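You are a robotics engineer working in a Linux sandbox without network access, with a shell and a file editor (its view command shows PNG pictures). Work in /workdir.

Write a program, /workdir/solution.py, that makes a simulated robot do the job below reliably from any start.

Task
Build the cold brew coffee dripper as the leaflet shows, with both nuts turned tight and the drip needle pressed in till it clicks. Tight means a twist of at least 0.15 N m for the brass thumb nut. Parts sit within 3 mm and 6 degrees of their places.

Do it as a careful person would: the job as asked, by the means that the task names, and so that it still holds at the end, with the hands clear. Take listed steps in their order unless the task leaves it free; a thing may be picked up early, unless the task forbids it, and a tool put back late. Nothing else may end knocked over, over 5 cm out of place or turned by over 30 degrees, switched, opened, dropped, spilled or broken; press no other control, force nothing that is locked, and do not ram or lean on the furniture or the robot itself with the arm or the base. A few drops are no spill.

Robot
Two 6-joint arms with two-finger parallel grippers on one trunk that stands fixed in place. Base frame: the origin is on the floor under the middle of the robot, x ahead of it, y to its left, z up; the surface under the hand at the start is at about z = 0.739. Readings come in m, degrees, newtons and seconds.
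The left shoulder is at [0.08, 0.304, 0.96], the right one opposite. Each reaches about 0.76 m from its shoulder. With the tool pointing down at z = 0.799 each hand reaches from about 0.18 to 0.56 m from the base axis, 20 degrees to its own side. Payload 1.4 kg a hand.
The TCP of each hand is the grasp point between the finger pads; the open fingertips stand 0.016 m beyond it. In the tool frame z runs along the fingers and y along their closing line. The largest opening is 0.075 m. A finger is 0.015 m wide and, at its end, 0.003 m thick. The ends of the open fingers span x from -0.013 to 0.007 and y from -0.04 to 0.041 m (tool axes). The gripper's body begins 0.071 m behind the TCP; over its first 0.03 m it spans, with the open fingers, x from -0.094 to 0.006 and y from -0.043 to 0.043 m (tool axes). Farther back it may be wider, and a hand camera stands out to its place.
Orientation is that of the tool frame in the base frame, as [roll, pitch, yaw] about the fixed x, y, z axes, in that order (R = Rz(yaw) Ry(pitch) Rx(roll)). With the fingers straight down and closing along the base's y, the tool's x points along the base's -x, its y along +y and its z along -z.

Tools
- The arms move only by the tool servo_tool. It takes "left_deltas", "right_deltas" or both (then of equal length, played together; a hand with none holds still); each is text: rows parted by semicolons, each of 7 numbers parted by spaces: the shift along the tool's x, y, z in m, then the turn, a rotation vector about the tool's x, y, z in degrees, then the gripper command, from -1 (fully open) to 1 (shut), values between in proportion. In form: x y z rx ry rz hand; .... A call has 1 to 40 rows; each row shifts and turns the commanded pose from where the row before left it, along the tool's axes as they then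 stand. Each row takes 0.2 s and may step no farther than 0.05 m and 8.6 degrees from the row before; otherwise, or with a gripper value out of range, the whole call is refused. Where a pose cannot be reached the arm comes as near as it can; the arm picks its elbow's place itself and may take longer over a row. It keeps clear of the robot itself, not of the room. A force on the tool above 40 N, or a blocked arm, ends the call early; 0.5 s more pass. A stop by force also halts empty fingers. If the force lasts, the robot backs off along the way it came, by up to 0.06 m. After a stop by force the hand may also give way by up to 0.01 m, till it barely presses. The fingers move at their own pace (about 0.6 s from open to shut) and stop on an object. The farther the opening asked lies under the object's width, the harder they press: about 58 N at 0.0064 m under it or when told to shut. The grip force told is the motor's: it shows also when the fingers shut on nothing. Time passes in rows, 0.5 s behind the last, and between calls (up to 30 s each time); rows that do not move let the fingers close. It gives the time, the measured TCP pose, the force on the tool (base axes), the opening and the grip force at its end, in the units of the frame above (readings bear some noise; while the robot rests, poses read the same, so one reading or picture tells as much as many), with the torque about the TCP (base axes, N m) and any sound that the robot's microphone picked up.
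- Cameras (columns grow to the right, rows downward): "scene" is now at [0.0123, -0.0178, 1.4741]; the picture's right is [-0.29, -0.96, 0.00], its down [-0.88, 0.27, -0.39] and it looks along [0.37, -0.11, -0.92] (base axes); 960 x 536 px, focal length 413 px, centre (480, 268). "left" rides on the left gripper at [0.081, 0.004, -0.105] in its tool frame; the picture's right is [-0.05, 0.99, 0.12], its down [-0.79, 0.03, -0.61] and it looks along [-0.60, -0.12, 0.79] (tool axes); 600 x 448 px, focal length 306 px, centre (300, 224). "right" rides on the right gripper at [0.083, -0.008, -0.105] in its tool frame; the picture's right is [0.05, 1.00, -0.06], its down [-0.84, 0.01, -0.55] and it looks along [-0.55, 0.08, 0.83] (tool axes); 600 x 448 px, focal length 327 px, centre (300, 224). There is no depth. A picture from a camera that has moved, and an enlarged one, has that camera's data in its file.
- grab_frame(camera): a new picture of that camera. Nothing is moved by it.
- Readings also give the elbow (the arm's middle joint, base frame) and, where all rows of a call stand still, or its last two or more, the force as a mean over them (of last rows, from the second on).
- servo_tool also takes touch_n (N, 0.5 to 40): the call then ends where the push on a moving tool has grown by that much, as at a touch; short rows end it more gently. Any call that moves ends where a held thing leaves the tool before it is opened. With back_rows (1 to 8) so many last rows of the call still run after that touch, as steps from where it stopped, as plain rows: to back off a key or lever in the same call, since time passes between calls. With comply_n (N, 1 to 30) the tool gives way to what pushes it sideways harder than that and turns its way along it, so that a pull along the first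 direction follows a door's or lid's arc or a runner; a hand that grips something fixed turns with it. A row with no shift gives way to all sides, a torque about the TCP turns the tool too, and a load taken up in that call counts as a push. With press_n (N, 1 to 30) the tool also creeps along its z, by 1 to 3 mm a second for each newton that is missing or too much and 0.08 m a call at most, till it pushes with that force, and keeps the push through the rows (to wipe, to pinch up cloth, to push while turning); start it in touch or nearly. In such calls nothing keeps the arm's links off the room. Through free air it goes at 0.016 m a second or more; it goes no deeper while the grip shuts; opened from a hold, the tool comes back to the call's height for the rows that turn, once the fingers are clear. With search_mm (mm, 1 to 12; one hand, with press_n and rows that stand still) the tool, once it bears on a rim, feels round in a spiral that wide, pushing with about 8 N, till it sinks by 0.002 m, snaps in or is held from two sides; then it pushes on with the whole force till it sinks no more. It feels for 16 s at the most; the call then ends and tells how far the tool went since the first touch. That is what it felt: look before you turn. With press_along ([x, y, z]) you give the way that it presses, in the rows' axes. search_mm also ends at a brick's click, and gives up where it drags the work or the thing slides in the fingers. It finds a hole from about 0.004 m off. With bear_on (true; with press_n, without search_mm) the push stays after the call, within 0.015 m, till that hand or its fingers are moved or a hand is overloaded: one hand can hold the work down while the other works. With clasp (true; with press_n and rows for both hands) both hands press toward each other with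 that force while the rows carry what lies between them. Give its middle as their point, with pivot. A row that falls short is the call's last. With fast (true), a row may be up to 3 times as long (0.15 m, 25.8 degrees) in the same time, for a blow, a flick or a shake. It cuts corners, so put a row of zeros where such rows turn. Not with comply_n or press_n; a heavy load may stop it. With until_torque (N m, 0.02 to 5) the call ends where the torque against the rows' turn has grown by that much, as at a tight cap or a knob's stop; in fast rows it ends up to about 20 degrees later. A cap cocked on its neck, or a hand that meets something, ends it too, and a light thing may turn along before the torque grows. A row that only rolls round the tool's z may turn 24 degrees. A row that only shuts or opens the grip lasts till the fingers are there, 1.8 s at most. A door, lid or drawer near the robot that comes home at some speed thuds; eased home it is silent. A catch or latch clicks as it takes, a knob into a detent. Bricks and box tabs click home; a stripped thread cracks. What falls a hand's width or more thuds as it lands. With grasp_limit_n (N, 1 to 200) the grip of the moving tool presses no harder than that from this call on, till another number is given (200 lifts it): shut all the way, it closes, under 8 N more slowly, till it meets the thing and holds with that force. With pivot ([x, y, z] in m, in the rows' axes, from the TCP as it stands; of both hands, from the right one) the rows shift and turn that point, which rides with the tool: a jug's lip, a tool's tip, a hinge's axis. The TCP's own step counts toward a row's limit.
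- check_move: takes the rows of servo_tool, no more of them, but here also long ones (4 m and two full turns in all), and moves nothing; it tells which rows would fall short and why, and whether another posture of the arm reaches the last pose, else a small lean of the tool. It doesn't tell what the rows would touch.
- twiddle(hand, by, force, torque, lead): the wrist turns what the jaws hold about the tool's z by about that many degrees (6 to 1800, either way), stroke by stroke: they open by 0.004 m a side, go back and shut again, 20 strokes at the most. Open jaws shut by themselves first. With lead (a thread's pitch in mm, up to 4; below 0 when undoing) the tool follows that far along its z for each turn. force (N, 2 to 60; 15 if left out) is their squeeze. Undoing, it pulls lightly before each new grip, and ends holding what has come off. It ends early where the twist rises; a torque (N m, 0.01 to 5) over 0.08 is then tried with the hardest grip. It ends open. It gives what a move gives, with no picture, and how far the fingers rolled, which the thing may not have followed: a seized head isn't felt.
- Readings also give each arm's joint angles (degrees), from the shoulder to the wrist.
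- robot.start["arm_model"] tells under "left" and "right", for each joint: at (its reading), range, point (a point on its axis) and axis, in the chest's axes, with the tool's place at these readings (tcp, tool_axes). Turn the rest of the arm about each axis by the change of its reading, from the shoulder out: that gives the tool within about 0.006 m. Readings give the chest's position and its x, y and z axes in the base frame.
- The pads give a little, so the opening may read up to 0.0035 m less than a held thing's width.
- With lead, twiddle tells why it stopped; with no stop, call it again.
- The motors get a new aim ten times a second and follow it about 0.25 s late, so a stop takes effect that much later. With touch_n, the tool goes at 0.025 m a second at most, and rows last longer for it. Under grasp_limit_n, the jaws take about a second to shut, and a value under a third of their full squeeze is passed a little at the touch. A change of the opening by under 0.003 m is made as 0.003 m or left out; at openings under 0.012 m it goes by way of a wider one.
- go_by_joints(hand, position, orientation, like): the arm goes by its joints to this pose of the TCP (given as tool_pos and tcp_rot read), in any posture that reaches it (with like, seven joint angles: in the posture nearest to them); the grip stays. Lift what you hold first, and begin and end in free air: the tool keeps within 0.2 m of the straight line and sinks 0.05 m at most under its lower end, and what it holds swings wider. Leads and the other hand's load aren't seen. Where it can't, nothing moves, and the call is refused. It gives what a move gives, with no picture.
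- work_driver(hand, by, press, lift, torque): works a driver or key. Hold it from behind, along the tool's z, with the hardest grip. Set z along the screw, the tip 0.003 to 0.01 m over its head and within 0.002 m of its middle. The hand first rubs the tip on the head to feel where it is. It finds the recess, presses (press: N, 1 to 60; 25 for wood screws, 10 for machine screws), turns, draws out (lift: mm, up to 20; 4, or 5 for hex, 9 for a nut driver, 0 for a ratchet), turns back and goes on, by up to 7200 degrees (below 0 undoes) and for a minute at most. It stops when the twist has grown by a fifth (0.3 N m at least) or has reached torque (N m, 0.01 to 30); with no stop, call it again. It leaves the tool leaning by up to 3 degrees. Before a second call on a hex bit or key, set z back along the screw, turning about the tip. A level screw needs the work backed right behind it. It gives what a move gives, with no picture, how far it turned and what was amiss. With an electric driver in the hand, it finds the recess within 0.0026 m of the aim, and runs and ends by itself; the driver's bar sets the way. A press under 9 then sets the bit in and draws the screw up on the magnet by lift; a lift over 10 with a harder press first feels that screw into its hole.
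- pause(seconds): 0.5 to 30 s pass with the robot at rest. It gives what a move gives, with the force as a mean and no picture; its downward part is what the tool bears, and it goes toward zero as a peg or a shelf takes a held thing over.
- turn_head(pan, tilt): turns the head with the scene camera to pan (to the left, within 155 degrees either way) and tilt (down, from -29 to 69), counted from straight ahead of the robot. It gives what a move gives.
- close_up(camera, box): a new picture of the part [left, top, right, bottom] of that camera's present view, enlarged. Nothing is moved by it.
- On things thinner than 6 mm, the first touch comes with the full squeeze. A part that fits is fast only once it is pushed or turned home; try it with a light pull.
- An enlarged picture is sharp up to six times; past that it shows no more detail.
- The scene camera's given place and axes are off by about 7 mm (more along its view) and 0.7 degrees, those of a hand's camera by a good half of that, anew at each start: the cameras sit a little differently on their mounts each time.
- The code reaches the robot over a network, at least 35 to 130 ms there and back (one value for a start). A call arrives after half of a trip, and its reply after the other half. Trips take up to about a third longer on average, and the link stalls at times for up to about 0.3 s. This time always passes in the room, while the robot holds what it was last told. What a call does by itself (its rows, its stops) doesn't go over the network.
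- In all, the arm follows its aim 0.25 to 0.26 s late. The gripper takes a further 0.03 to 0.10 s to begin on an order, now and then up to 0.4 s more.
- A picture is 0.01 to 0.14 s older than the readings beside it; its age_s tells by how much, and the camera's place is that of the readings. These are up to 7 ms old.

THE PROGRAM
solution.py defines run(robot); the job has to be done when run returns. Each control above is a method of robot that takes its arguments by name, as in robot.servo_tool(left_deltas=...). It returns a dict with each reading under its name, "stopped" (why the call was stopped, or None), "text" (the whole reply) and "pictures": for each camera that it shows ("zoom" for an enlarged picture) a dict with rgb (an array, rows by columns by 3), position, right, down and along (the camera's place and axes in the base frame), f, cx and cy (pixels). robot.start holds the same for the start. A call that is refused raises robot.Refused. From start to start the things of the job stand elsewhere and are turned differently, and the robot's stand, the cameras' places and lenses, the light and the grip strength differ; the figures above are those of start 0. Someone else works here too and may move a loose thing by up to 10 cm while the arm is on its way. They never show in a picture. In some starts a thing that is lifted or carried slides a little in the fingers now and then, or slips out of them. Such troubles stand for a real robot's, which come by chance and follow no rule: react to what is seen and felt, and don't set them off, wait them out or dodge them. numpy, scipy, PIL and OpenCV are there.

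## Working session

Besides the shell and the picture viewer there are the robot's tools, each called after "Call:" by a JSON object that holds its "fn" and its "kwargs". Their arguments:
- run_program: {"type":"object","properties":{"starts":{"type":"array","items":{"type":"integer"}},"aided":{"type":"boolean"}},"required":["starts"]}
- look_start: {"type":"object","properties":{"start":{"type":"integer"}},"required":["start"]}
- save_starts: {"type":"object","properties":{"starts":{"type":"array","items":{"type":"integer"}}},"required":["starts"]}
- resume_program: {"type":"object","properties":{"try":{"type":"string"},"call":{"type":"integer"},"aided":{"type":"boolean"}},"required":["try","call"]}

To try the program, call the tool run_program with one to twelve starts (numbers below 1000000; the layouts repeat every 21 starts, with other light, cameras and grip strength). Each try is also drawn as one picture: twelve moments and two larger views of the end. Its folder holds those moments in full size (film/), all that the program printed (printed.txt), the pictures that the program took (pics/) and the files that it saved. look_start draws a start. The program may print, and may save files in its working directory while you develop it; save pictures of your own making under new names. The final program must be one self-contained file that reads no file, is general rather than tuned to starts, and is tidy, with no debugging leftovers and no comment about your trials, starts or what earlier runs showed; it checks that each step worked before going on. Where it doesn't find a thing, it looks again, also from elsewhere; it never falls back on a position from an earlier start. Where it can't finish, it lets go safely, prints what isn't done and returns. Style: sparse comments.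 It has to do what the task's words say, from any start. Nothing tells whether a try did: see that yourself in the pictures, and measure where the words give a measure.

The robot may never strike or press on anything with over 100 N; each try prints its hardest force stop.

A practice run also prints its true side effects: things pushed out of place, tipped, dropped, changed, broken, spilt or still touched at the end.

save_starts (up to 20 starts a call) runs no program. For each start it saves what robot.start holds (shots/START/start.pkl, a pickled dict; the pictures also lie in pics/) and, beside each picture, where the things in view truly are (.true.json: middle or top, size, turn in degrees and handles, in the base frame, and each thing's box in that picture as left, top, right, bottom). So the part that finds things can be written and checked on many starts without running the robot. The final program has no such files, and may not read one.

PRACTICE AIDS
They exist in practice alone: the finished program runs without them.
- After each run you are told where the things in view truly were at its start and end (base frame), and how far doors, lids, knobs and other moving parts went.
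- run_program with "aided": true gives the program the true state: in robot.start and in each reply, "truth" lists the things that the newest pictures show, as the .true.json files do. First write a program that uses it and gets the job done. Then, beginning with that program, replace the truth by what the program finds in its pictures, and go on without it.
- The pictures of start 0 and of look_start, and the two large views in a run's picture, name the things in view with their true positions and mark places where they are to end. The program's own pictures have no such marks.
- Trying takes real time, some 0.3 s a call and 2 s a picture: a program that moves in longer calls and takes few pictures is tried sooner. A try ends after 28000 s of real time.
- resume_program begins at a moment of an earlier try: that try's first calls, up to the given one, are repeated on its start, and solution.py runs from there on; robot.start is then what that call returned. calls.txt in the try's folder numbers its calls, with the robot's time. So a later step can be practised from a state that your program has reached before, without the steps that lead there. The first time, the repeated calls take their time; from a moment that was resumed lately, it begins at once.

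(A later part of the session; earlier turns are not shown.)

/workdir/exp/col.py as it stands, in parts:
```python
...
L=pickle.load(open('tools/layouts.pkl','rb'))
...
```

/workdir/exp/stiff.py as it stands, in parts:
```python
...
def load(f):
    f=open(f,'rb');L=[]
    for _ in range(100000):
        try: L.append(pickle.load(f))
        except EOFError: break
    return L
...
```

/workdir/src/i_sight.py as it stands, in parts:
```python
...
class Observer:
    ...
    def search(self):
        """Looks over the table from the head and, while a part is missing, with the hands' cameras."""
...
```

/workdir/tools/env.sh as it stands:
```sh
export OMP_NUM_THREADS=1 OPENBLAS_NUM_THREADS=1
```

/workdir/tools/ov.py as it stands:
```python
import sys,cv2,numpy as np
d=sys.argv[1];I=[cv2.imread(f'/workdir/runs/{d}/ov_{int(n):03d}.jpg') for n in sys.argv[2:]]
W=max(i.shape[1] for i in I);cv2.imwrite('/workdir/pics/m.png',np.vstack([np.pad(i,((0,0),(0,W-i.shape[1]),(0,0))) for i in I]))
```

View /workdir/runs/043_start450/film.png

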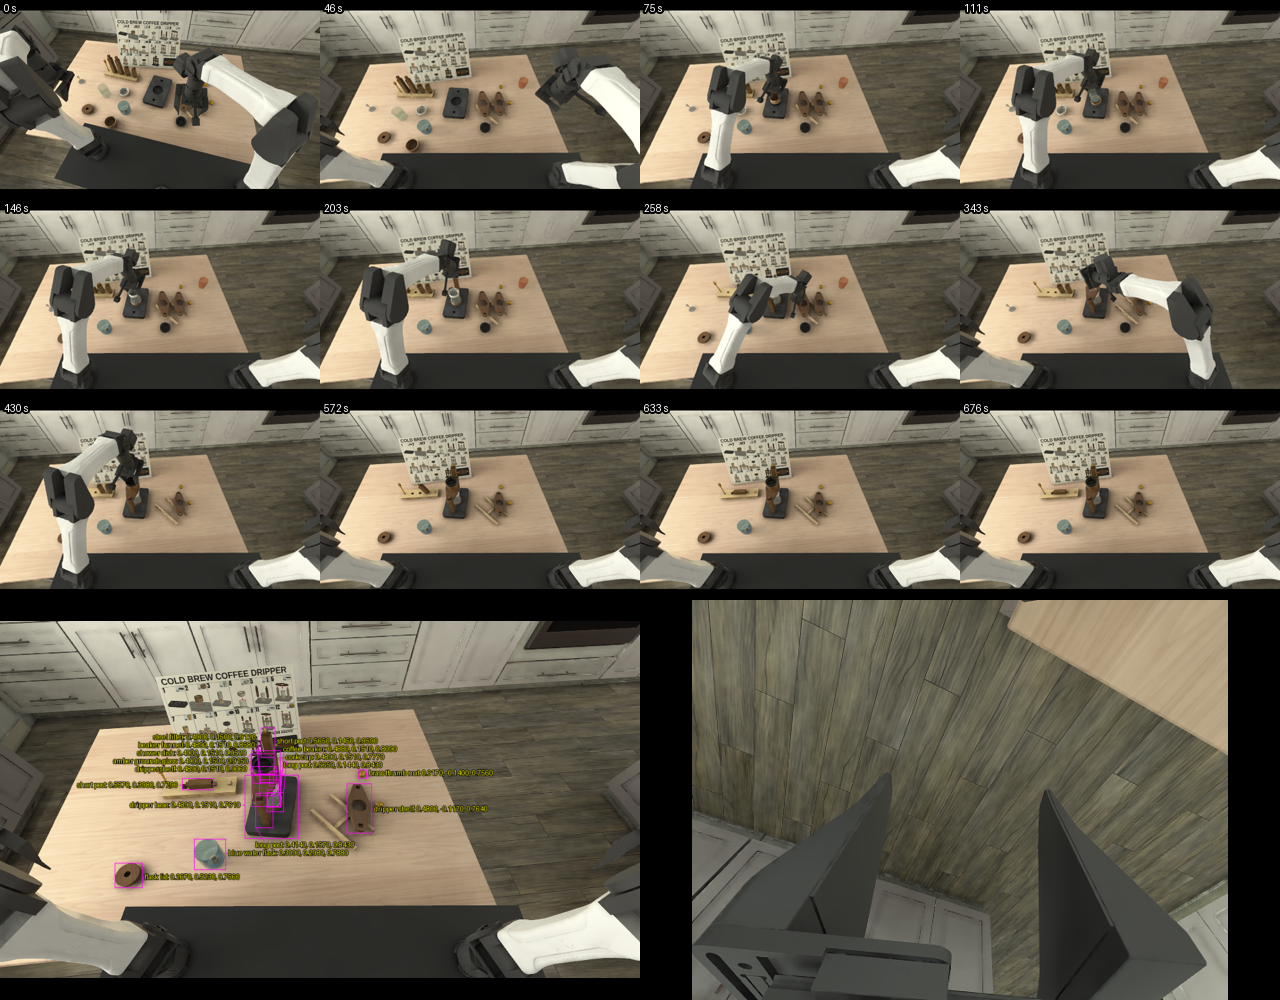

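```bash
cd /workdir && . tools/env.sh; python - <<'E'
import pickle
f=open('runs/043_start450/log.pkl','rb');last={}
while True:
    try: n,name,kw,r=pickle.load(f)
    except EOFError: break
    T=[(t['name'].split()[0],t['centre'],t.get('tilt')) for t in r.get('truth') or [] if ('post' in t['name'] or 'needle' in t['name']) and t['centre'][1]>.25]
    for t in T:
        if str(t) not in last: last[str(t)]=1;print(n,name,r.get('time_s'),t)
E
grep -n 'sight#.* long ' runs/043_start450/say.txt | head -12 | cut -c1-120; sed -n '/plan long 2.18/,+22p' runs/043_start450/say.txt | cut -c1-150
```

```text
0 start 0.0 ('long', [0.564, 0.423, 0.836], 0)
0 start 0.0 ('short', [0.563, 0.375, 0.815], 0)
0 start 0.0 ('long', [0.566, 0.472, 0.836], 0)
0 start 0.0 ('short', [0.562, 0.326, 0.815], 0)
111 servo_tool 163.8 ('long', [0.565, 0.423, 0.836], 0)
112 servo_tool 165.3 ('long', [0.565, 0.423, 0.85], 0)
168 servo_tool 225.2 ('long', [0.567, 0.473, 0.837], 0)
169 servo_tool 226.8 ('long', [0.566, 0.472, 0.857], 0)
326 servo_tool 443.8 ('short', [0.562, 0.327, 0.815], 1)
327 servo_tool 445.1 ('short', [0.56, 0.378, 0.824], 3)
327 servo_tool 445.1 ('short', [0.558, 0.328, 0.828], 1)
328 servo_tool 449.1 ('short', [0.561, 0.358, 0.816], 18)
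428 servo_tool 615.4 ('short', [0.557, 0.398, 0.779], 90)
95:106/154/199     sight#34 long 0.74 0.71 0.83/140 0.71/199 z2 7 d [0.3 -2.09 0.27]
101:115/171/217     sight#36 long 0.75 0.69/129 0.84/132 z2 7 d [2.29 -0.04 -0.81]
103:119/174/223     sight#38 long 0.71 0.80 0.85/128 0.87/127 z2 7 d [-3.06 0.28 -4.74]
106:122/177/228     sight#40 long 0.85 0.85/127 0.90/121 z2 4 d [-0.09 0.09 -0.28]
109:125/179/232     sight#42 long 0.84 0.85/128 0.89/132 z2 4 d [-0.03 -0.02 -0.1 ]
113:130/184/239     sight#44 long 0.84 0.84/130 0.89/129 z2 3 d [-0.23 0.03 -0.02]
115:134/187/244     sight#46 long 0.85 0.85/129 0.90/130 z2 3 d [-0.06 -0.07 -0.04]
120:140/193/255     sight#48 long 0.51 0.80 0.81/125 0.92/111 z2 4 d [-17.1 2.29 1.3 ]
124:146/198/262     sight#50 long 0.82 0.81/123 0.90/118 z2 2 d [-0.58 0.08 -0.03]
126:150/201/267     sight#52 long 0.83 0.82/124 0.91/114 z2 1 d [0.06 -0.25 -0.02]
129:153/203/271     sight#54 long 0.83 0.81/122 0.91/113 z2 2 d [-0.14 0.01 0.01]
135:160/212/286     sight#56 long 0.82 0.80/129 0.89/127 z2 3 d [0.55 0.78 0.5 ]
103/150/195 plan long 2.18 left [16. 38. 77. 36. -9. -15.] lean 31 31 home
106/154/199     sight#34 long 0.74 0.71 0.83/140 0.71/199 z2 7 d [0.3 -2.09 0.27]
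108/159/202    settle [-0.62 0.59 1.25] 0.218 [0. 0. 0. 0. 0. 0.]
109/161/203    settle [0.49 -0.94 -2.05] 0.303 [-0.09 0.19 -0.11 0.07 0.08 0.05]
110/163/204    settle [-0.64 -1.46 -0.61] 0.211 [-0.02 -0.13 0.11 -0.13 0.09 0.07]
111/164/206  gap 22.3 23.2 [0.76 -1.26 0.1 ]
115/171/217     sight#35 base,funnel,cup 0.88 0.99/10 0.82/729 z2 1 d [-0.21 -0.23 -0.11]
115/171/217     sight#36 long 0.75 0.69/129 0.84/132 z2 7 d [2.29 -0.04 -0.81]
119/174/223     sight#37 base,funnel,cup 0.88 0.96/25 0.81/715 z2 1 d [-0.57 -0.36 -0.53]
119/174/223     sight#38 long 0.71 0.80 0.85/128 0.87/127 z2 7 d [-3.06 0.28 -4.74]
119/174/223   lined up [-3.77 0.35 13.3 ] 1.13
122/177/228     sight#39 base,funnel,cup 0.88 0.94/18 0.81/730 z2 2 d [0.19 -0.56 0.61]
122/177/228     sight#40 long 0.85 0.85/127 0.90/121 z2 4 d [-0.09 0.09 -0.28]
122/177/228   lined up [-4.14 2.21 13.9 ] 0.837
125/179/232     sight#41 base,funnel,cup 0.89 0.98/9 0.82/736 z2 1 d [-0.36 -0.01 -0.48]
125/179/232     sight#42 long 0.84 0.85/128 0.89/132 z2 4 d [-0.03 -0.02 -0.1 ]
125/179/232   lined up [0.78 -0.41 17.47] 0.213
126/182/235   down 9.5 [2.12 -0.58 13.27] [3.7 -1.3 2.3]
130/184/239     sight#43 base,funnel,cup 0.89 0.98/15 0.82/744 z2 0 d [-0. -0.09 0.04]
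130/184/239     sight#44 long 0.84 0.84/130 0.89/129 z2 3 d [-0.23 0.03 -0.02]
134/187/244     sight#45 base,funnel,cup 0.87 0.98/13 0.81/733 z2 0 d [-0.06 -0.09 -0.03]
134/187/244     sight#46 long 0.85 0.85/129 0.90/130 z2 3 d [-0.06 -0.07 -0.04]
134/187/244   lined up [-0.93 0.16 17.36] 0.131
```

```bash
cd /workdir && . tools/env.sh; python tools/ov.py 043_start450 108 115 >/dev/null; python - <<'E'
import sys; sys.path[:0]=['/workdir/src','/workdir/tools','/workdir/exp']
from col import K,L
import numpy as np
for k in range(21):
    P=[t for t in L[k] if 'post' in t['name']];c=np.array([t['centre'][:2] for t in P]);w=np.linalg.svd(c-c.mean(0))[2][0]
    if np.mean([x@w for x,t in zip(c-c.mean(0),P) if 'long' in t['name']])<0: w=-w
    a=np.degrees(np.arctan2(w[1],w[0]))
    print(k,round(a),[(t['name'][0],round((t['centre'][:2]-c.mean(0))@w*1000),round((t['yaw']-a+45)%90-45)) for t in sorted(P,key=lambda t:np.dot(t['centre'][:2],w))])
E
ls runs/043_start450/pics | tail -70 | grep png | tr '\n' ' '
```

```text
0 128 [('s', -65, -11), ('s', -22, -11), ('l', 22, -1), ('l', 65, 4)]
1 108 [('s', -74, 7), ('s', -25, 1), ('l', 25, -6), ('l', 74, 0)]
2 94 [('s', -71, 2), ('s', -24, -8), ('l', 24, -8), ('l', 71, -4)]
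3 94 [('s', -65, -10), ('s', -22, -4), ('l', 22, 2), ('l', 65, 9)]
4 93 [('s', -66, 10), ('s', -22, -1), ('l', 22, -6), ('l', 66, -1)]
5 102 [('s', -65, 2), ('s', -21, 10), ('l', 22, -7), ('l', 64, 3)]
6 86 [('s', -73, 9), ('s', -25, -11), ('l', 25, 2), ('l', 73, 1)]
7 74 [('s', -64, -3), ('s', -28, -3), ('l', 24, -11), ('l', 68, -11)]
8 90 [('s', -74, -10), ('s', -25, 11), ('l', 25, -8), ('l', 74, -8)]
9 88 [('s', -73, 11), ('s', -24, 11), ('l', 24, 0), ('l', 73, -2)]
10 94 [('s', -65, -3), ('s', -22, 11), ('l', 22, -4), ('l', 65, -8)]
11 106 [('s', -71, -4), ('s', -24, -10), ('l', 24, 1), ('l', 71, 8)]
12 84 [('s', -70, -10), ('s', -23, 11), ('l', 23, -8), ('l', 70, 6)]
13 69 [('s', -66, 4), ('s', -22, 11), ('l', 22, 1), ('l', 66, 9)]
14 69 [('s', -70, 0), ('s', -24, 7), ('l', 23, -5), ('l', 71, 6)]
15 61 [('s', -69, -11), ('s', -23, 9), ('l', 23, 8), ('l', 69, -1)]
16 103 [('s', -70, -11), ('s', -24, -11), ('l', 23, 4), ('l', 71, -5)]
17 80 [('s', -73, 11), ('s', -24, -10), ('l', 24, 0), ('l', 73, -6)]
18 94 [('s', -65, 8), ('s', -22, 6), ('l', 22, 8), ('l', 65, 0)]
19 94 [('s', -66, -9), ('s', -16, -2), ('l', 19, -7), ('l', 62, 10)]
20 97 [('s', -70, -11), ('s', -20, -17), ('l', 24, 2), ('l', 66, -7)]
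458_left.png 460_left.png 462_zoom.png 465_zoom.png 466_zoom.png 471_scene.png 472_zoom.png 473_zoom.png 474_zoom.png 475_zoom.png 476_zoom.png 477_zoom.png 478_zoom.png 482_scene.png 483_zoom.png 484_zoom.png 485_zoom.png 486_zoom.png 487_zoom.png 488_zoom.png 492_scene.png 493_zoom.png 494_zoom.png 495_zoom.png 496_zoom.png 497_zoom.png 498_zoom.png 502_scene.png 503_zoom.png 504_zoom.png 505_zoom.png 506_zoom.png 507_zoom.png 508_zoom.png 509_zoom.png 
```

View /workdir/pics/m.png

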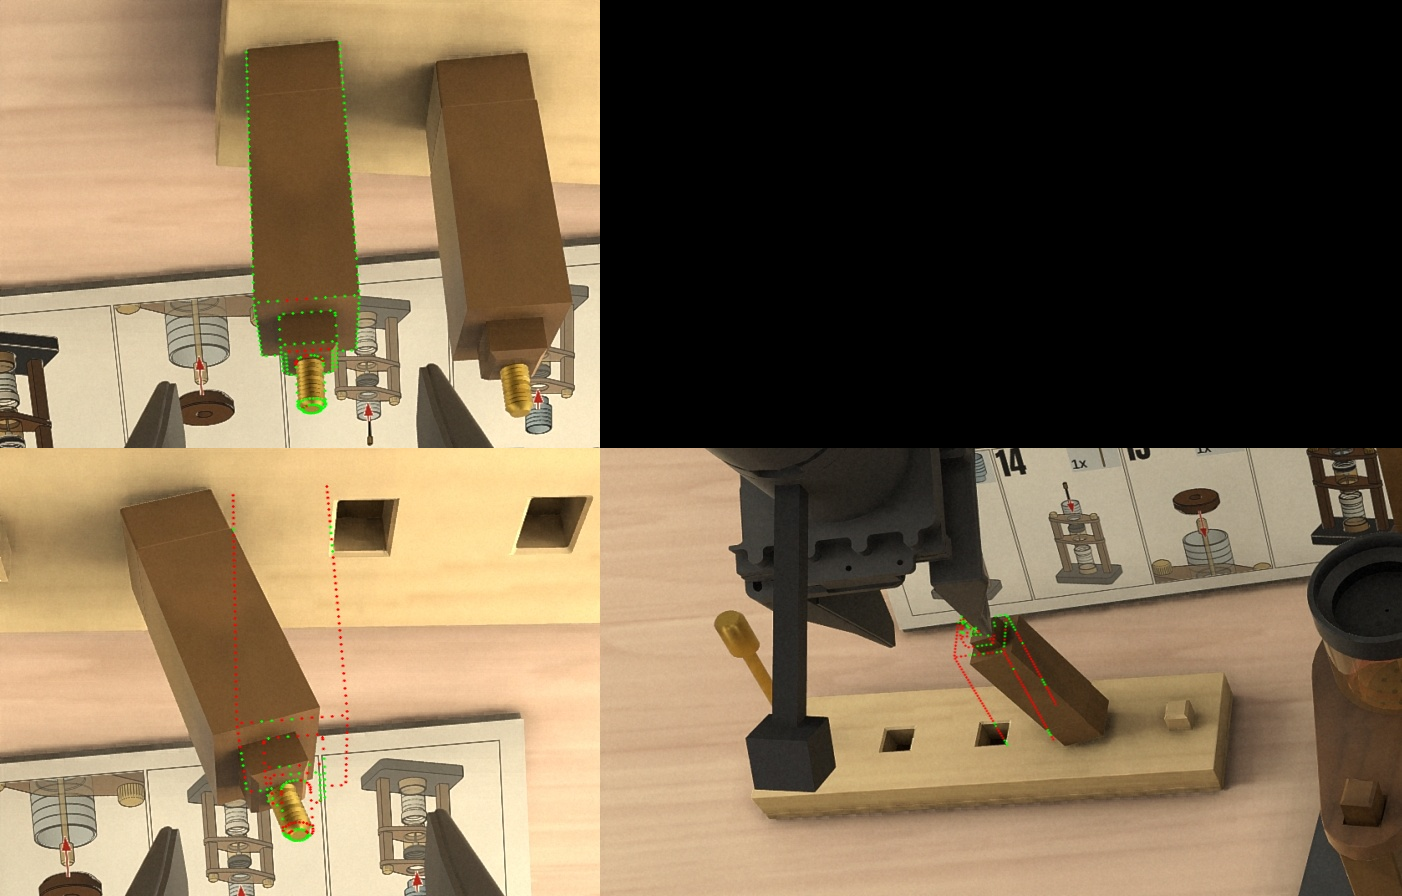

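```bash
cd /workdir && awk -F/ '$1>=362 && $1<=392 || $1>=474 && $1<=588' runs/043_start444/say.txt | grep -v 'sight#.*,' | cut -c1-140; awk -F/ '$1>=707 && $1<=873' runs/043_start444/say.txt | grep -vE 'sight#.*,|review' | cut -c1-130 | head -70
```

```text
362/536/795     sight#126 nut 0.70 0.71 0.84/39 0.82/27 z2 1 d [1.36 -0.68 -0.92]
366/540/802     sight#128 nut 0.71 0.73 0.88/40 0.80/29 z2 1 d [0.34 -0.16 0.5 ]
366/540/802   lined up [-1.38 -0.48 7.67] 3.39
369/542/808     sight#130 nut 0.69 0.65 0.62 0.88/39 0.62/29 z2 7 d [0.16 -0.14 -0.5 ]
369/542/808   lined up [0.8 -0.95 8.23] 1.1
372/545/814     sight#132 nut 0.72 0.73 0.91/41 0.75/28 z2 0 d [0.19 0.02 0.51]
372/545/814   lined up [0.13 0.26 9.83] 0.402
373/548/818   down 1.5 [0.88 -0.05 4.62] [0. 0. 1.4]
377/550/828   pressed: caught? False True 0.00591
380/552/832     sight#135 nut 0.72 0.68 0.88/41 0.68/25 z2 3 d [0.35 -0.03 -0.17]
380/552/832 SETBACK Setback('the nut has shifted in the fingers')
383/556/837 leaving nut 4.68 True
386/558/842     sight#137 nut 0.72 0.73 0.88/39 0.81/30 z2 1 d [-0.41 -0.12 -0.02]
390/562/849     sight#139 nut 0.73 0.71 0.87/40 0.74/30 z2 1 d [0.06 0.13 -0.09]
390/562/849   lined up [-0.61 0.12 8.29] 0.614
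391/564/854   down 1.5 [0.13 -0.66 1.34] [1.8 -0.2 -0.6]
392/566/860   down -1.5 [1.63 -0.73 0.1 ] [7.3 -2.9 4.1]
475/743/1404    settle [0.05 0.73 0.62] 0.188 [0. 0. 0. 0. 0. 0.]
476/744/1405  gap 21.6 22.7 [0.02 0.1 -0.88]
480/752/1418     sight#159 nut 0.81 0.90/43 0.91/26 z2 2 d [1.15 0.1 0.09]
484/756/1424     sight#161 nut 0.79 0.86/43 0.91/26 z2 1 d [-0. -0.04 0.12]
484/756/1424   lined up [-1.72 1.58 7.3 ] 0.49
487/758/1429     sight#163 nut 0.77 0.84/44 0.88/26 z2 3 d [-0.08 0.08 -0.07]
487/758/1429   lined up [-0.27 -0.09 9.04] 0.189
488/761/1434   down 1.5 [6.01 -0.41 4.87] [5. -0.6 5. ]
492/763/1446   pressed: caught? False True 0.00725
495/765/1450     sight#166 nut 0.81 0.89/44 0.91/26 z2 3 d [0.06 0.05 0.05]
499/769/1456     sight#168 nut 0.78 0.84/43 0.92/26 z2 2 d [0.02 -0.05 0.03]
499/769/1456   lined up [-2.1 2.31 7.63] 0.711
502/772/1461     sight#170 nut 0.77 0.84/42 0.91/26 z2 5 d [0.02 -0.03 -0.07]
502/772/1461   lined up [0.59 0.39 8.94] 0.0687
503/774/1465   down 1.5 [7.08 -0.99 5.26] [4.4 0.2 5.8]
507/777/1479   pressed: caught? False True 0.0061
510/779/1483     sight#173 nut 0.80 0.88/43 0.92/26 z2 6 d [0.07 -0.03 0.04]
514/782/1489     sight#175 nut 0.80 0.89/43 0.90/26 z2 1 d [0.03 -0.03 -0. ]
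514/782/1489   lined up [-1.86 -0.32 8.78] 0.307
517/785/1494     sight#177 nut 0.81 0.89/43 0.92/26 z2 3 d [0.04 -0.01 0.03]
517/785/1494   lined up [0.16 -1.12 8.84] 0.25
518/787/1499   down 1.5 [8.19 -1.31 5.08] [4.7 0.7 6.5]
522/790/1513   pressed: caught? False True 0.00715
525/792/1517     sight#180 nut 0.83 0.90/43 0.94/27 z2 1 d [0.01 0.01 -0.03]
529/796/1524     sight#182 nut 0.80 0.89/43 0.89/27 z2 1 d [0.01 0.01 0.02]
529/796/1524   lined up [-0.54 2.52 10.13] 0.3
532/799/1529     sight#184 nut 0.81 0.89/43 0.92/26 z2 2 d [0.03 -0.01 0.01]
532/799/1529   lined up [0.7 1.53 8.45] 0.218
533/801/1535   down 1.5 [9.51 0.86 4.78] [4.1 -0.3 5. ]
537/804/1549   pressed: caught? False True 0.00644
540/806/1553     sight#187 nut 0.83 0.91/43 0.93/27 z2 1 d [-0.02 -0. 0.02]
544/809/1559     sight#189 nut 0.80 0.89/44 0.89/26 z2 1 d [0.03 -0. 0.01]
544/809/1559   lined up [-3.84 -1.35 9.69] 0.372
547/812/1564     sight#191 nut 0.81 0.90/43 0.91/26 z2 0 d [0. -0. 0.01]
547/812/1564   lined up [-1.62 0.6 11.15] 0.0983
548/814/1569   down 1.5 [2.45 0.52 5.2 ] [0.8 0.1 4.6]
552/817/1582   pressed: caught? False True 0.00555
555/819/1587     sight#194 nut 0.81 0.88/44 0.94/27 z2 2 d [-0.01 0. -0.01]
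559/823/1593     sight#196 nut 0.78 0.85/43 0.90/27 z2 0 d [-0.01 -0. -0. ]
559/823/1593   lined up [-0.77 0.02 7.75] 0.832
562/826/1598     sight#198 nut 0.79 0.89/43 0.87/26 z2 0 d [0. -0. 0.01]
562/826/1598   lined up [0.43 -0.41 7.11] 0.254
563/828/1604   down 1.5 [8.03 -1.33 4.59] [4.7 -0.1 5.2]
567/830/1619   pressed: caught? False True 0.00735
568/833/1622 SETBACK Setback("the nut doesn't go into its place")
571/836/1627 leaving nut 3.46 True
574/838/1631     sight#201 nut 0.77 0.88/41 0.84/25 z2 2 d [0.02 -0.02 -0.02]
578/841/1638     sight#203 nut 0.77 0.85/41 0.88/25 z2 3 d [0.02 0.01 0.01]
578/841/1638   lined up [-2.06 1.83 8.96] 0.321
581/844/1643     sight#205 nut 0.80 0.89/41 0.90/25 z2 1 d [0.01 0. 0.01]
581/844/1643   lined up [-1.04 -0.29 10.12] 0.143
582/846/1648   down 1.5 [0.15 -1.14 2.23] [0.3 0.4 1.8]
583/848/1653   down -1.5 [4.6 -1.79 1.31] [-0.9 0.4 2.8]
587/851/1667     sight#207 nut 0.77 0.78/59 0.90/46 z2 2 d [-0.21 -0.01 0.5 ]
587/851/1667   seated True [-0.1 0.02 0.41] 0.0206
587/851/1667 screw left lean 16 sweep 132
707/1094/2307     sight#238 needle 0.73 0.70 0.73/137 0.76/143 z2 3 d [-0.39 0.26 0.32]
707/1094/2307   seated True [0.1 0.05 0.26] 0.0432
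707/1094/2307 == checkpoint 16 s 0.9313 table 0.7397 real 2307 cpu 101 {'servo_tool': 1975, 'turn_head': 1, 'pause': 9, 'grab_fram
707/1094/2307    truth s 0.935 [0.414, 0.225, 0.752] -99 nut [72.  1.] [235.3 251.3] t0; flask [0. 0.] [212.8 290.9] t0; dish [-0.
707/1094/2308 plan lid 4.75 right [6. 58. 68. 38. 0. 0.] lean 16 16 [0. 0. 1. 0.3 0. 0.74]
711/1106/2319     sight#239 lid 0.07 0.05 0.03 0.04/235 0.09/212 z2 2 d [-0.31 0.01 -0.11]
711/1106/2319 SETBACK Astray('the lid is no longer where it was')
722/1114/2331 find lid 1.19 (0.86 1.00 0.93) [ 492. -198.] 0.38 (0.30 0.42 0.21) [412. -10.]
723/1114/2332    truth s 0.935 [0.414, 0.225, 0.752] -99 nut [72.  1.] [235.3 251.3] t0; flask [0. 0.] [212.8 290.9] t0; dish [-0.
723/1114/2332   sway [-0.27 -0.46 -0.21 0.27 0.07 0.2 ] [-0.1 -0.34 -0.39 0.2 0.14 0.24]
723/1114/2333 plan lid 5.32 left [-49. 75. 42. 19. -0. -0.] lean 43 43 home
725/1130/2350     sight#241 lid 0.80 0.83/272 z2 1 d [0.63 0.19 0.04]
728/1133/2353     sight#242 lid 0.80 0.82/273 z2 1 d [-0.31 -0.84 0.77]
729/1136/2355    settle [0.37 -1.07 0.83] 0.379 [0. 0. 0. 0. 0. 0.]
730/1138/2356    settle [0.64 -2.06 0.01] 0.201 [0.05 -0.09 0.23 -0.01 -0.15 -0.27]
731/1140/2358    settle [-2.75 2.25 -2.59] 0.458 [-0.01 -0.67 1.43 -0.54 0.04 -0.16]
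732/1142/2359    settle [-0.36 0.12 -0.52] 0.477 [-0.07 -0.13 0.03 0. 0.12 -0.08]
733/1143/2361  gap 54.5 55.9 [1.82 -0.3 0.7 ]
737/1150/2375     sight#244 lid 0.85 0.88/256 0.78/36 z2 11 d [1.52 -0.18 3.5 ]
741/1155/2383     sight#246 lid 0.86 0.89/255 0.81/44 z2 1 d [-0.03 -0.04 0.04]
741/1155/2383   lined up [-0.98 2.03 35.55] 0.425
744/1157/2388     sight#248 lid 0.85 0.88/257 0.82/37 z2 0 d [0.09 -0.02 -0.02]
744/1157/2388   lined up [0.13 0.07 35.42] 0.0723
745/1160/2391   down 27.5 [-0.68 -0.34 27.73] [4.5 -0.9 2.4]
746/1161/2393   down 20.5 [-0.25 -0.27 20.13] [4.1 -1.3 2.7]
747/1163/2395   down 13.5 [-0.29 -0.11 12.97] [5.3 -0.8 1.9]
748/1165/2398   down 6.5 [-0.17 0.05 6.44] [4.2 0.2 2.4]
749/1166/2405   down -1.5 [6.68 -1.12 5.61] [2.8 -0.2 5.2]
753/1170/2423     sight#250 lid 0.85 0.88/256 0.81/56 z2 2 d [-0.02 -0. 0. ]
757/1173/2430     sight#252 lid 0.86 0.83 0.89/255 0.85/41 z2 13 d [-0.08 -0.02 -0.09]
757/1173/2430   lined up [-1.46 1.55 36.96] 0.308
760/1176/2435     sight#254 lid 0.86 0.89/255 0.87/36 z2 3 d [0. 0.02 -0.05]
760/1176/2435   lined up [-0.74 1.01 34.58] 0.15
763/1179/2441     sight#256 lid 0.86 0.89/255 0.86/38 z2 1 d [0.01 -0.01 -0.02]
763/1179/2441   lined up [-0.17 0.11 34.26] 0.178
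764/1181/2444   down 27.5 [0.45 -0.33 26.74] [5.3 -1.1 3.4]
765/1183/2446   down 20.5 [-0.04 -1.43 18.85] [4.9 -0.6 1.9]
766/1184/2448   down 13.5 [-0.15 -1.38 12.13] [4.3 -0.9 3.4]
767/1186/2453   down 6.5 [0.78 -1.14 6.07] [4.2 -1.2 3.7]
768/1188/2463   down -1.5 [7.91 -1.9 5.5 ] [3.7 -0.8 5.8]
772/1191/2481     sight#258 lid 0.86 0.88/256 0.85/58 z2 2 d [-0.03 0.04 0. ]
776/1195/2487     sight#260 lid 0.85 0.87/257 0.87/46 z2 2 d [-0. -0. -0.02]
776/1195/2487   lined up [-0.87 3.57 32.81] 0.747
779/1198/2493     sight#262 lid 0.85 0.87/258 0.86/38 z2 1 d [0.04 -0. -0. ]
779/1198/2493   lined up [0.36 1.06 35.61] 0.209
780/1200/2495   down 27.5 [0.78 1.01 27.78] [4.3 -0.7 3.2]
781/1202/2497   down 20.5 [0.67 0.4 21.42] [5.5 -0.8 3.4]
782/1203/2499   down 13.5 [1.05 0.68 14.75] [5.2 0.3 3.4]
783/1205/2501   down 6.5 [0.53 0.71 7.79] [4.7 -1.4 2.6]
784/1206/2506   down -1.5 [8.16 -0.75 6.22] [4.1 -0.3 4.9]
788/1210/2523     sight#264 lid 0.85 0.82 0.87/258 0.85/62 z2 19 d [-0.04 0.02 -0.05]
792/1214/2530     sight#266 lid 0.86 0.89/258 0.87/41 z2 3 d [0.01 -0.02 -0.03]
792/1214/2530   lined up [-3.26 0.3 34.77] 0.462
795/1216/2536     sight#268 lid 0.84 0.87/258 0.86/35 z2 3 d [0.03 0.01 0.01]
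795/1216/2536   lined up [-1.92 -0.66 35.56] 0.228
796/1219/2542   down 27.5 [-1.92 -0.76 27.4 ] [4.3 -1. 3. ]
797/1220/2549   down 20.5 [-1.94 -0.2 20.74] [3.5 -1. 3.2]
798/1222/2552   down 13.5 [-1.46 0.2 14.89] [4.7 -1.4 3.2]
799/1224/2556   down 6.5 [-1.33 -0.31 6.39] [4.9 -0.8 2.7]
800/1225/2566   down -1.5 [6.15 -1.13 5.28] [3.9 -0.8 5. ]
804/1228/2582     sight#270 lid 0.84 0.86/258 0.87/53 z2 4 d [-0.03 -0.01 -0. ]
808/1232/2590     sight#272 lid 0.86 0.89/257 0.84/46 z2 1 d [-0. 0. 0.01]
808/1232/2590   lined up [0.03 0.58 33.44] 0.565
811/1235/2595     sight#274 lid 0.87 0.90/258 0.86/44 z2 1 d [0. -0. -0.]
811/1235/2595   lined up [0.42 -0.51 36.09] 0.353
812/1237/2598   down 27.5 [1.16 -0.74 29.3 ] [3.6 -0.2 1.7]
813/1239/2600   down 20.5 [-0.06 0.01 21.74] [5.2 -0.5 2.6]
814/1241/2602   down 13.5 [0.11 -0.07 14.46] [4.7 -1.4 2.9]
815/1242/2604   down 6.5 [0.82 -0.91 9.12] [3.1 -0.4 3.1]
816/1244/2610   down -1.5 [7.98 -1.57 5.6 ] [2.1 -0.3 4.7]
```

```bash
cd /workdir && cat > exp/tr.py <<'E'
"""tr.py run a b names...: the true places at these calls"""
import pickle,sys,numpy as np
f=open('runs/%s/log.pkl'%sys.argv[1],'rb');last=''
while True:
    try: n,name,kw,r=pickle.load(f)
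    except EOFError: break
    if int(sys.argv[2])<=n<=int(sys.argv[3]):
        s=' | '.join('%s %s %s t%s y%.0f'%(t['name'].split()[0 if 'post' in t['name'] else -1],(np.array(t['centre'])[:2]*1000).round().astype(int),round(t['foot_top_z'][0]*1000,1),t.get('tilt'),t['yaw']) for t in r.get('truth') or [] if any(k in t['name'] for k in sys.argv[4:]))
        if s and s!=last: print(n,s);last=s
E
python exp/tr.py 043_start444 741 785 flask; python exp/tr.py 043_start444 484 520 nut short; . tools/env.sh; python tools/ov.py 043_start444 162 247 > /dev/null; grep -E 'sight#(24[3-9]|25[0-3]|16[0-9])' runs/043_start444/say.txt | grep , | cut -c1-160
```

```text
741 flask [414 225] 939.0 t0 y171 | lid [413 227] 1039.0 t0 y-3
742 flask [414 225] 939.0 t0 y171 | lid [414 225] 1039.0 t0 y-3
745 flask [414 225] 939.0 t0 y171 | lid [413 225] 1032.0 t0 y-3
746 flask [414 225] 939.0 t0 y171 | lid [414 224] 1024.0 t0 y-3
747 flask [414 225] 939.0 t0 y171 | lid [413 224] 1018.0 t0 y-3
748 flask [414 225] 939.0 t0 y171 | lid [414 224] 1012.0 t0 y-3
749 flask [419 224] 939.0 t2 y171 | lid [420 223] 1010.0 t2 y-3
751 flask [414 225] 939.0 t0 y171 | lid [414 223] 1052.0 t0 y-3
753 flask [414 225] 939.0 t0 y171 | lid [414 223] 1053.0 t0 y-3
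754 flask [414 225] 939.0 t0 y171 | lid [413 224] 1051.0 t0 y-3
755 flask [414 225] 939.0 t0 y171 | lid [412 226] 1040.0 t0 y-3
758 flask [414 225] 939.0 t0 y171 | lid [413 226] 1038.0 t0 y-3
761 flask [414 225] 939.0 t0 y171 | lid [413 225] 1038.0 t0 y-3
762 flask [414 225] 939.0 t0 y171 | lid [414 225] 1038.0 t0 y-3
764 flask [414 225] 939.0 t0 y171 | lid [414 224] 1030.0 t0 y-3
765 flask [414 225] 939.0 t0 y171 | lid [414 223] 1023.0 t0 y-3
766 flask [414 225] 939.0 t0 y171 | lid [414 223] 1017.0 t0 y-3
767 flask [415 224] 939.0 t0 y171 | lid [414 223] 1011.0 t0 y-3
768 flask [421 224] 939.0 t2 y170 | lid [421 223] 1010.0 t2 y-3
769 flask [421 224] 939.0 t2 y170 | lid [421 223] 1010.0 t3 y-3
770 flask [414 225] 939.0 t0 y170 | lid [414 223] 1051.0 t0 y-3
771 flask [414 225] 939.0 t0 y170 | lid [413 223] 1051.0 t0 y-3
773 flask [414 225] 939.0 t0 y170 | lid [413 225] 1048.0 t1 y-3
774 flask [414 225] 939.0 t0 y170 | lid [413 228] 1036.0 t1 y-3
777 flask [414 225] 939.0 t0 y170 | lid [414 226] 1039.0 t0 y-3
780 flask [414 225] 939.0 t0 y170 | lid [414 225] 1031.0 t0 y-3
781 flask [414 225] 939.0 t0 y170 | lid [414 225] 1026.0 t0 y-3
782 flask [414 225] 939.0 t0 y170 | lid [415 225] 1019.0 t0 y-3
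783 flask [414 225] 939.0 t0 y170 | lid [414 225] 1013.0 t0 y-3
784 flask [419 224] 939.0 t2 y170 | lid [421 224] 1011.0 t2 y-3
785 flask [420 224] 939.0 t2 y170 | lid [422 224] 1011.0 t2 y-3
484 short [424 292] 885.0 t0 y172 | short [404 159] 885.0 t0 y77 | nut [404 159] 960.0 t0 y-29
488 short [430 292] 885.0 t2 y171 | short [409 159] 885.0 t2 y77 | nut [410 158] 960.0 t2 y-30
489 short [430 291] 885.0 t2 y171 | short [408 158] 885.0 t2 y77 | nut [409 158] 960.0 t2 y-30
490 short [425 292] 885.0 t0 y172 | short [404 159] 885.0 t0 y77 | nut [404 159] 960.0 t0 y-29
503 short [430 291] 885.0 t2 y172 | short [409 158] 885.0 t2 y77 | nut [410 158] 960.0 t2 y-29
505 short [425 292] 885.0 t0 y172 | short [404 159] 885.0 t0 y77 | nut [404 159] 960.0 t0 y-29
518 short [431 292] 885.0 t2 y172 | short [410 158] 885.0 t2 y77 | nut [412 158] 960.0 t2 y-29
519 short [428 292] 885.0 t1 y172 | short [407 158] 885.0 t1 y77 | nut [408 158] 960.0 t1 y-29
520 short [425 292] 885.0 t0 y172 | short [404 159] 885.0 t0 y77 | nut [404 159] 960.0 t0 y-29
484/756/1424     sight#160 short,shelf,short,dish,shelf,base 0.77 0.69/360 0.78/960 z2 6 d [-0.02 -0.87 -0.2 ]
487/758/1429     sight#162 short,shelf,short,dish,shelf,base 0.77 0.69/394 0.78/970 z2 4 d [-0.12 0.6 -0.48]
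492/763/1446     sight#164 short,shelf,base 0.70 0.68 0.68/335 0.73/569 z2 1 d [-0.05 -0.16 0.02]
495/765/1450     sight#165 short,shelf,short,dish,shelf,base 0.75 0.68/424 0.76/1037 z2 3 d [0.05 0.42 0.03]
499/769/1456     sight#167 short,shelf,short,dish,shelf,base 0.77 0.71/365 0.77/965 z2 5 d [-0.06 -0.91 -0.03]
502/772/1461     sight#169 short,shelf,short,dish,shelf,base 0.76 0.68/397 0.78/976 z2 7 d [-0.12 0.87 -0.59]
737/1150/2375     sight#243 flask,needle,shelf,short,short,base 0.84 0.83 0.71/511 0.72/1423 z2 13 d [-0.35 0.05 0.5 ]
741/1155/2382     sight#245 flask,needle,shelf,short,short,base 0.83 0.66/590 0.72/1398 z2 9 d [-0.6 -0.57 0.04]
744/1157/2388     sight#247 flask,needle,shelf,short,short,base 0.83 0.66/592 0.72/1396 z2 5 d [0.01 0.59 -0. ]
753/1170/2423     sight#249 flask,needle,shelf,short,short,base 0.83 0.67/613 0.72/1428 z2 3 d [-0.4 0.11 0.21]
757/1173/2430     sight#251 flask,needle,shelf,short,short,base 0.84 0.67/613 0.72/1400 z2 5 d [-0.43 -0.74 -0.01]
760/1176/2435     sight#253 flask,needle,shelf,short,short,base 0.83 0.66/593 0.72/1395 z2 5 d [-0.07 0.7 0.15]
```

View /workdir/pics/m.png

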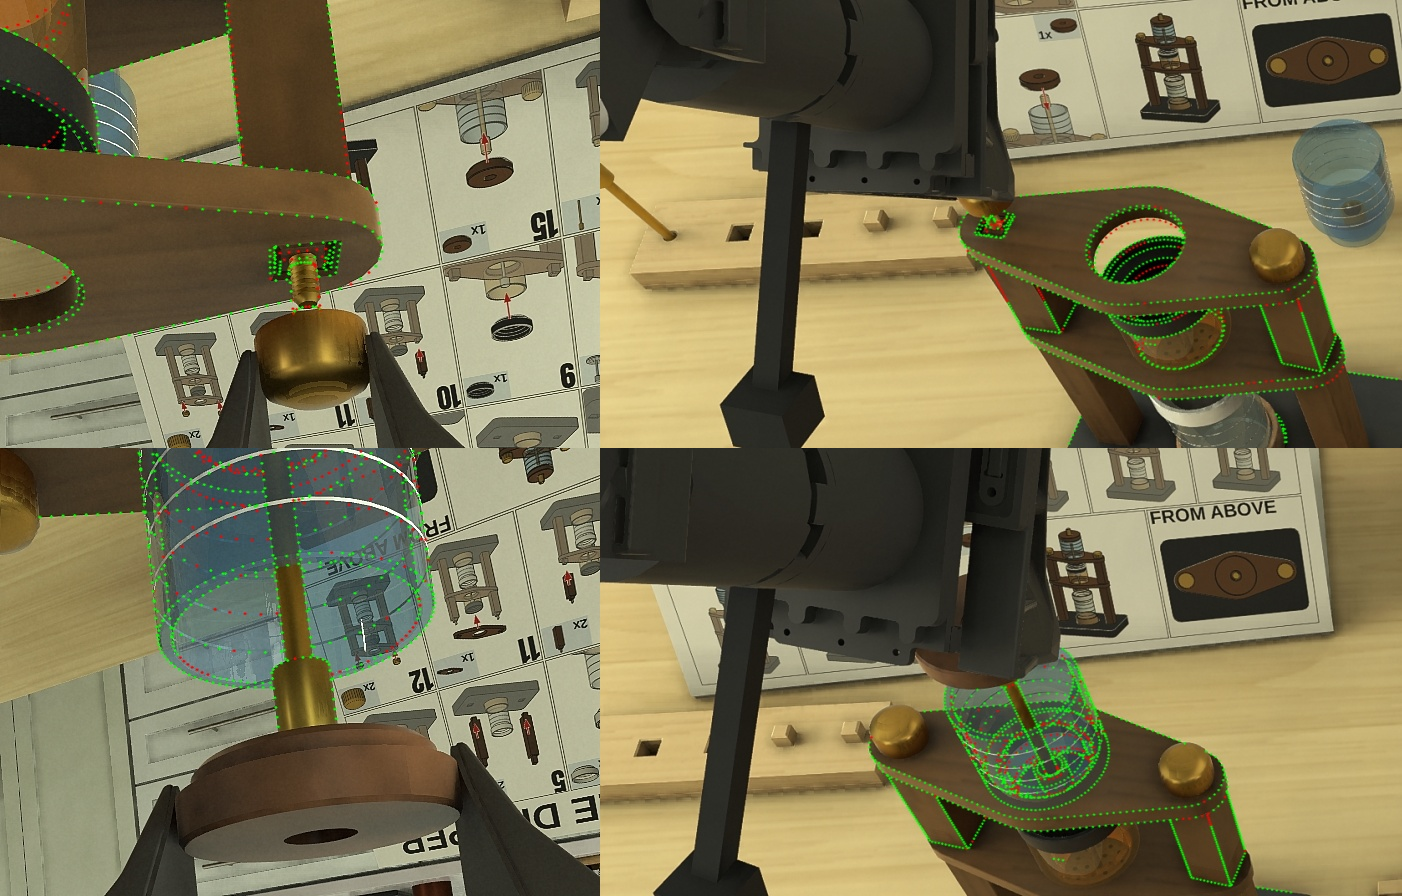

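```bash
cd /workdir && cat > exp/att.py <<'E'
import glob,re,sys,collections,numpy as np
R=collections.defaultdict(list);D=collections.defaultdict(list)
kinds='cup beaker funnel long long shelf amber filter dish short short shelf2 nut nut flask needle lid'.split()
for f in sorted(glob.glob('runs/0*/say.txt')):
    if int(f[5:8])<int(sys.argv[1]): continue
    k=None;A=[]
    def flush():
        if k is not None and A:
            R[kinds[k]].append(len(A))
            for i,a in enumerate(A): D[kinds[k]].append((i==len(A)-1,a))
    prev=''
    for l in open(f):
        m=re.search(r'== (checkpoint|final) (\d+)',l)
        if m:
            if k is not None and int(m[2])>k: flush()
            k=int(m[2]);A=[]
        m=re.search(r'(lined up|down \S+) \[([^\]]*)\]',l)
        if m:
            v=np.array(m[2].split(),float)
            if m[1]=='lined up': last=v
            else:
                if prev=='lined up': A.append([last])
                A[-1].append(v)
            prev=m[1]
for k in R: print(k,''.join(str(min(n,9)) for n in R[k]))
for k in sys.argv[2:]:
    print(k)
    for ok,a in D[k]: print(int(ok),*[' '.join('%.1f'%x for x in v)+' |' for v in a[-3:]])
E
python exp/att.py 33 lid nut long
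```

```text
cup 1111111111111111111
beaker 1111111121112111111
funnel 111111111121111121
long 111111111112311111113112111111121131
shelf 111111111111111111
amber 11111111131111111
filter 21211111121111111
dish 11111112111111111
short 1111211111111111121111111111111
shelf2 11111111111111
nut 1111111111111111111211127
flask 12111111111
needle 1111111111
lid 111111117
lid
1 -0.6 0.5 12.9 | -0.7 0.7 6.0 | 0.9 -1.4 2.9 |
1 -0.3 -0.6 13.3 | -0.4 -0.6 5.7 | 0.9 -1.2 1.1 |
1 0.4 -1.2 12.4 | 0.1 -1.6 6.3 | 1.8 -0.0 0.4 |
1 -0.3 0.1 13.2 | -0.4 -0.1 6.6 | 0.6 1.0 1.7 |
1 -0.3 0.2 13.1 | -0.3 0.5 7.6 | 0.7 -0.5 1.3 |
1 -0.6 -0.1 12.9 | 0.6 -0.7 6.0 | 1.8 -1.0 2.6 |
1 0.0 -0.6 14.7 | 0.7 0.7 6.7 | 1.2 0.6 1.7 |
1 -0.7 -0.6 13.3 | -1.2 -0.8 7.5 | 2.2 1.5 1.4 |
0 -0.3 -0.1 13.0 | -0.2 0.1 6.4 | 6.7 -1.1 5.6 |
0 -0.1 -1.4 12.1 | 0.8 -1.1 6.1 | 7.9 -1.9 5.5 |
0 1.1 0.7 14.8 | 0.5 0.7 7.8 | 8.2 -0.8 6.2 |
0 -1.5 0.2 14.9 | -1.3 -0.3 6.4 | 6.2 -1.1 5.3 |
0 0.1 -0.1 14.5 | 0.8 -0.9 9.1 | 8.0 -1.6 5.6 |
0 -0.4 0.7 14.3 | -1.1 1.1 6.2 | 7.1 -0.4 5.8 |
1 -1.4 -0.4 13.3 | -0.8 -0.5 5.9 | -0.8 0.1 0.4 |
nut
1 -0.0 -0.3 7.7 | 2.7 -1.8 0.9 |
1 -0.3 0.0 6.3 | 1.1 -0.3 -0.7 |
1 -0.9 0.6 7.7 | -0.1 1.1 0.3 |
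1 -0.3 0.8 7.1 | 1.3 2.5 0.3 |
1 -0.9 -0.1 5.6 | -0.6 0.4 -0.6 |
1 -0.4 -0.8 8.3 | 0.1 -2.0 -0.8 |
1 0.5 0.9 8.5 | 0.5 0.8 0.5 |
1 -0.1 0.1 7.8 | 2.4 -1.0 0.9 |
1 0.4 0.4 8.3 | 1.1 -0.7 1.3 |
1 0.4 -0.7 7.2 | 2.5 -1.1 0.4 |
1 -0.1 -0.2 7.7 | -0.0 -0.3 -0.2 |
1 -0.2 -0.1 8.7 | -0.3 -0.3 -0.4 |
1 -0.2 0.6 8.0 | 0.8 -0.8 0.4 |
1 0.8 0.2 8.0 | 0.8 -0.0 -0.1 |
1 -0.3 0.3 7.8 | 0.5 -0.6 0.6 |
1 -0.6 0.6 6.0 | 0.3 1.3 -0.3 |
1 0.4 0.8 7.8 | 0.3 -0.7 0.6 |
1 0.1 -0.7 9.3 | -0.2 -0.5 1.3 |
1 0.5 -1.0 8.2 | 1.4 -0.8 0.4 |
0 0.7 -0.6 6.0 | 6.1 -0.0 3.5 |
1 -0.6 0.1 6.9 | 0.1 -0.4 -0.1 |
1 -0.5 -0.1 10.9 | -0.8 -0.3 0.2 |
1 -0.9 0.3 5.9 | 2.1 2.9 0.4 |
1 -0.6 0.2 7.1 | 1.3 -0.9 1.1 |
0 0.1 0.3 9.8 | 0.9 -0.1 4.6 |
1 -0.6 0.1 8.3 | 0.1 -0.7 1.3 | 1.6 -0.7 0.1 |
0 -0.3 -0.1 9.0 | 6.0 -0.4 4.9 |
0 0.6 0.4 8.9 | 7.1 -1.0 5.3 |
0 0.2 -1.1 8.8 | 8.2 -1.3 5.1 |
0 0.7 1.5 8.4 | 9.5 0.9 4.8 |
0 -1.6 0.6 11.2 | 2.5 0.5 5.2 |
0 0.4 -0.4 7.1 | 8.0 -1.3 4.6 |
1 -1.0 -0.3 10.1 | 0.1 -1.1 2.2 | 4.6 -1.8 1.3 |
long
1 -0.4 0.4 12.1 | -0.7 -0.1 3.9 | -0.6 -0.0 0.8 |
1 0.7 0.0 10.9 | 1.1 0.2 1.9 | 0.6 0.2 1.1 |
1 0.5 -0.3 11.1 | 0.7 -0.6 4.0 | 0.7 -0.5 0.9 |
1 0.1 -0.1 9.4 | 0.4 -0.0 2.2 | 0.8 1.0 0.9 |
1 0.0 -0.3 9.9 | 0.3 0.1 2.7 | -0.1 0.6 0.1 |
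1 0.7 0.5 8.7 | 0.5 0.1 2.4 | 0.3 0.3 -0.0 |
1 -0.8 0.6 9.7 | -0.8 0.7 0.8 | -0.7 0.1 -0.5 |
1 -0.4 0.1 9.0 | -0.4 0.1 2.2 | -0.6 0.4 -0.2 |
1 0.2 -0.2 10.7 | 0.1 -0.4 3.6 | 0.1 -0.3 -0.3 |
1 -0.3 0.3 9.1 | -0.5 -0.1 1.2 | -0.4 -0.3 -0.2 |
1 0.0 -1.1 10.0 | -0.3 -0.2 2.9 | -0.4 -0.0 -0.4 |
0 0.1 -0.1 15.3 | 0.6 -0.5 11.1 | 0.1 -0.2 9.3 |
1 0.4 -0.6 10.8 | 0.0 -0.1 0.9 | -0.3 -0.1 0.5 |
0 0.3 -0.5 17.3 | 0.1 -2.4 13.1 |
0 0.6 0.3 22.8 | 1.4 0.5 13.3 |
1 0.4 -0.5 10.2 | -0.1 -0.5 3.2 | 1.8 0.6 0.6 |
1 -0.6 0.4 9.9 | -0.7 0.5 3.0 | -0.2 0.9 0.2 |
1 0.3 0.8 9.3 | 0.1 -0.4 3.1 | -0.8 0.1 -0.1 |
1 0.1 -1.0 17.7 | -0.4 -1.4 12.3 | 0.4 -1.1 5.3 |
1 -0.2 0.3 9.1 | 0.2 0.0 1.6 | -0.2 -0.2 0.2 |
1 0.1 -0.3 9.9 | 0.2 -0.2 2.5 | 0.3 0.1 -0.2 |
1 0.4 0.1 11.0 | 0.6 -0.0 0.7 | 2.2 -0.4 -0.3 |
1 0.3 -1.1 17.9 | 0.5 -0.6 12.0 | 3.5 -1.8 3.8 |
0 -3.1 2.4 13.2 | 0.0 -2.1 14.0 |
0 0.8 0.5 18.1 | 1.6 -0.2 12.0 | 4.3 0.8 8.8 |
1 1.1 -1.1 10.3 | 1.3 -0.2 2.9 | 1.9 -0.3 0.1 |
1 0.2 0.0 11.5 | 0.0 0.2 3.4 | 0.3 0.5 0.2 |
1 0.1 -0.1 9.4 | 0.1 0.2 1.8 | -0.6 0.6 -0.1 |
0 -0.7 -0.7 18.1 | 1.5 -0.6 14.3 |
1 -0.1 0.1 8.2 | -0.1 -0.3 1.3 | -0.0 -0.3 -0.4 |
1 -0.7 0.3 8.0 | -0.0 0.2 1.7 | -0.7 -0.1 0.2 |
1 -0.2 -0.6 8.3 | 0.0 -0.5 1.1 | -0.1 -0.3 -0.8 |
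1 0.3 -0.4 11.3 | 0.7 -0.3 3.1 | 0.8 -0.5 0.1 |
1 -0.0 -0.8 11.8 | -0.0 -0.7 4.0 | -0.7 -1.3 2.2 |
1 -0.6 0.0 10.6 | -0.4 0.1 2.1 | -0.5 0.2 0.8 |
1 0.8 0.6 11.2 | 1.2 1.2 2.7 | 0.6 0.6 0.2 |
1 0.2 0.1 11.3 | 0.2 0.5 1.8 | 0.1 1.1 0.3 |
0 0.3 -0.4 18.0 | 0.6 -0.7 12.0 | 10.2 -0.7 10.6 |
1 0.1 -0.4 9.6 | 0.0 -0.3 2.5 | 1.3 -0.1 -0.1 |
1 -0.6 -1.2 10.6 | -0.5 -0.4 2.9 | -0.2 -0.1 0.2 |
1 -0.2 0.1 9.0 | 0.1 0.1 2.2 | 0.5 0.4 0.3 |
0 0.8 -0.4 17.5 | 2.1 -0.6 13.3 |
0 -0.9 0.2 17.4 | 1.1 0.2 11.9 | 13.3 -1.6 9.8 |
1 0.9 -0.2 9.0 | 1.2 -0.3 1.9 | 1.8 -0.1 -0.9 |
1 -0.3 0.6 9.8 | -0.0 0.4 2.0 | -0.2 0.4 -0.2 |
```

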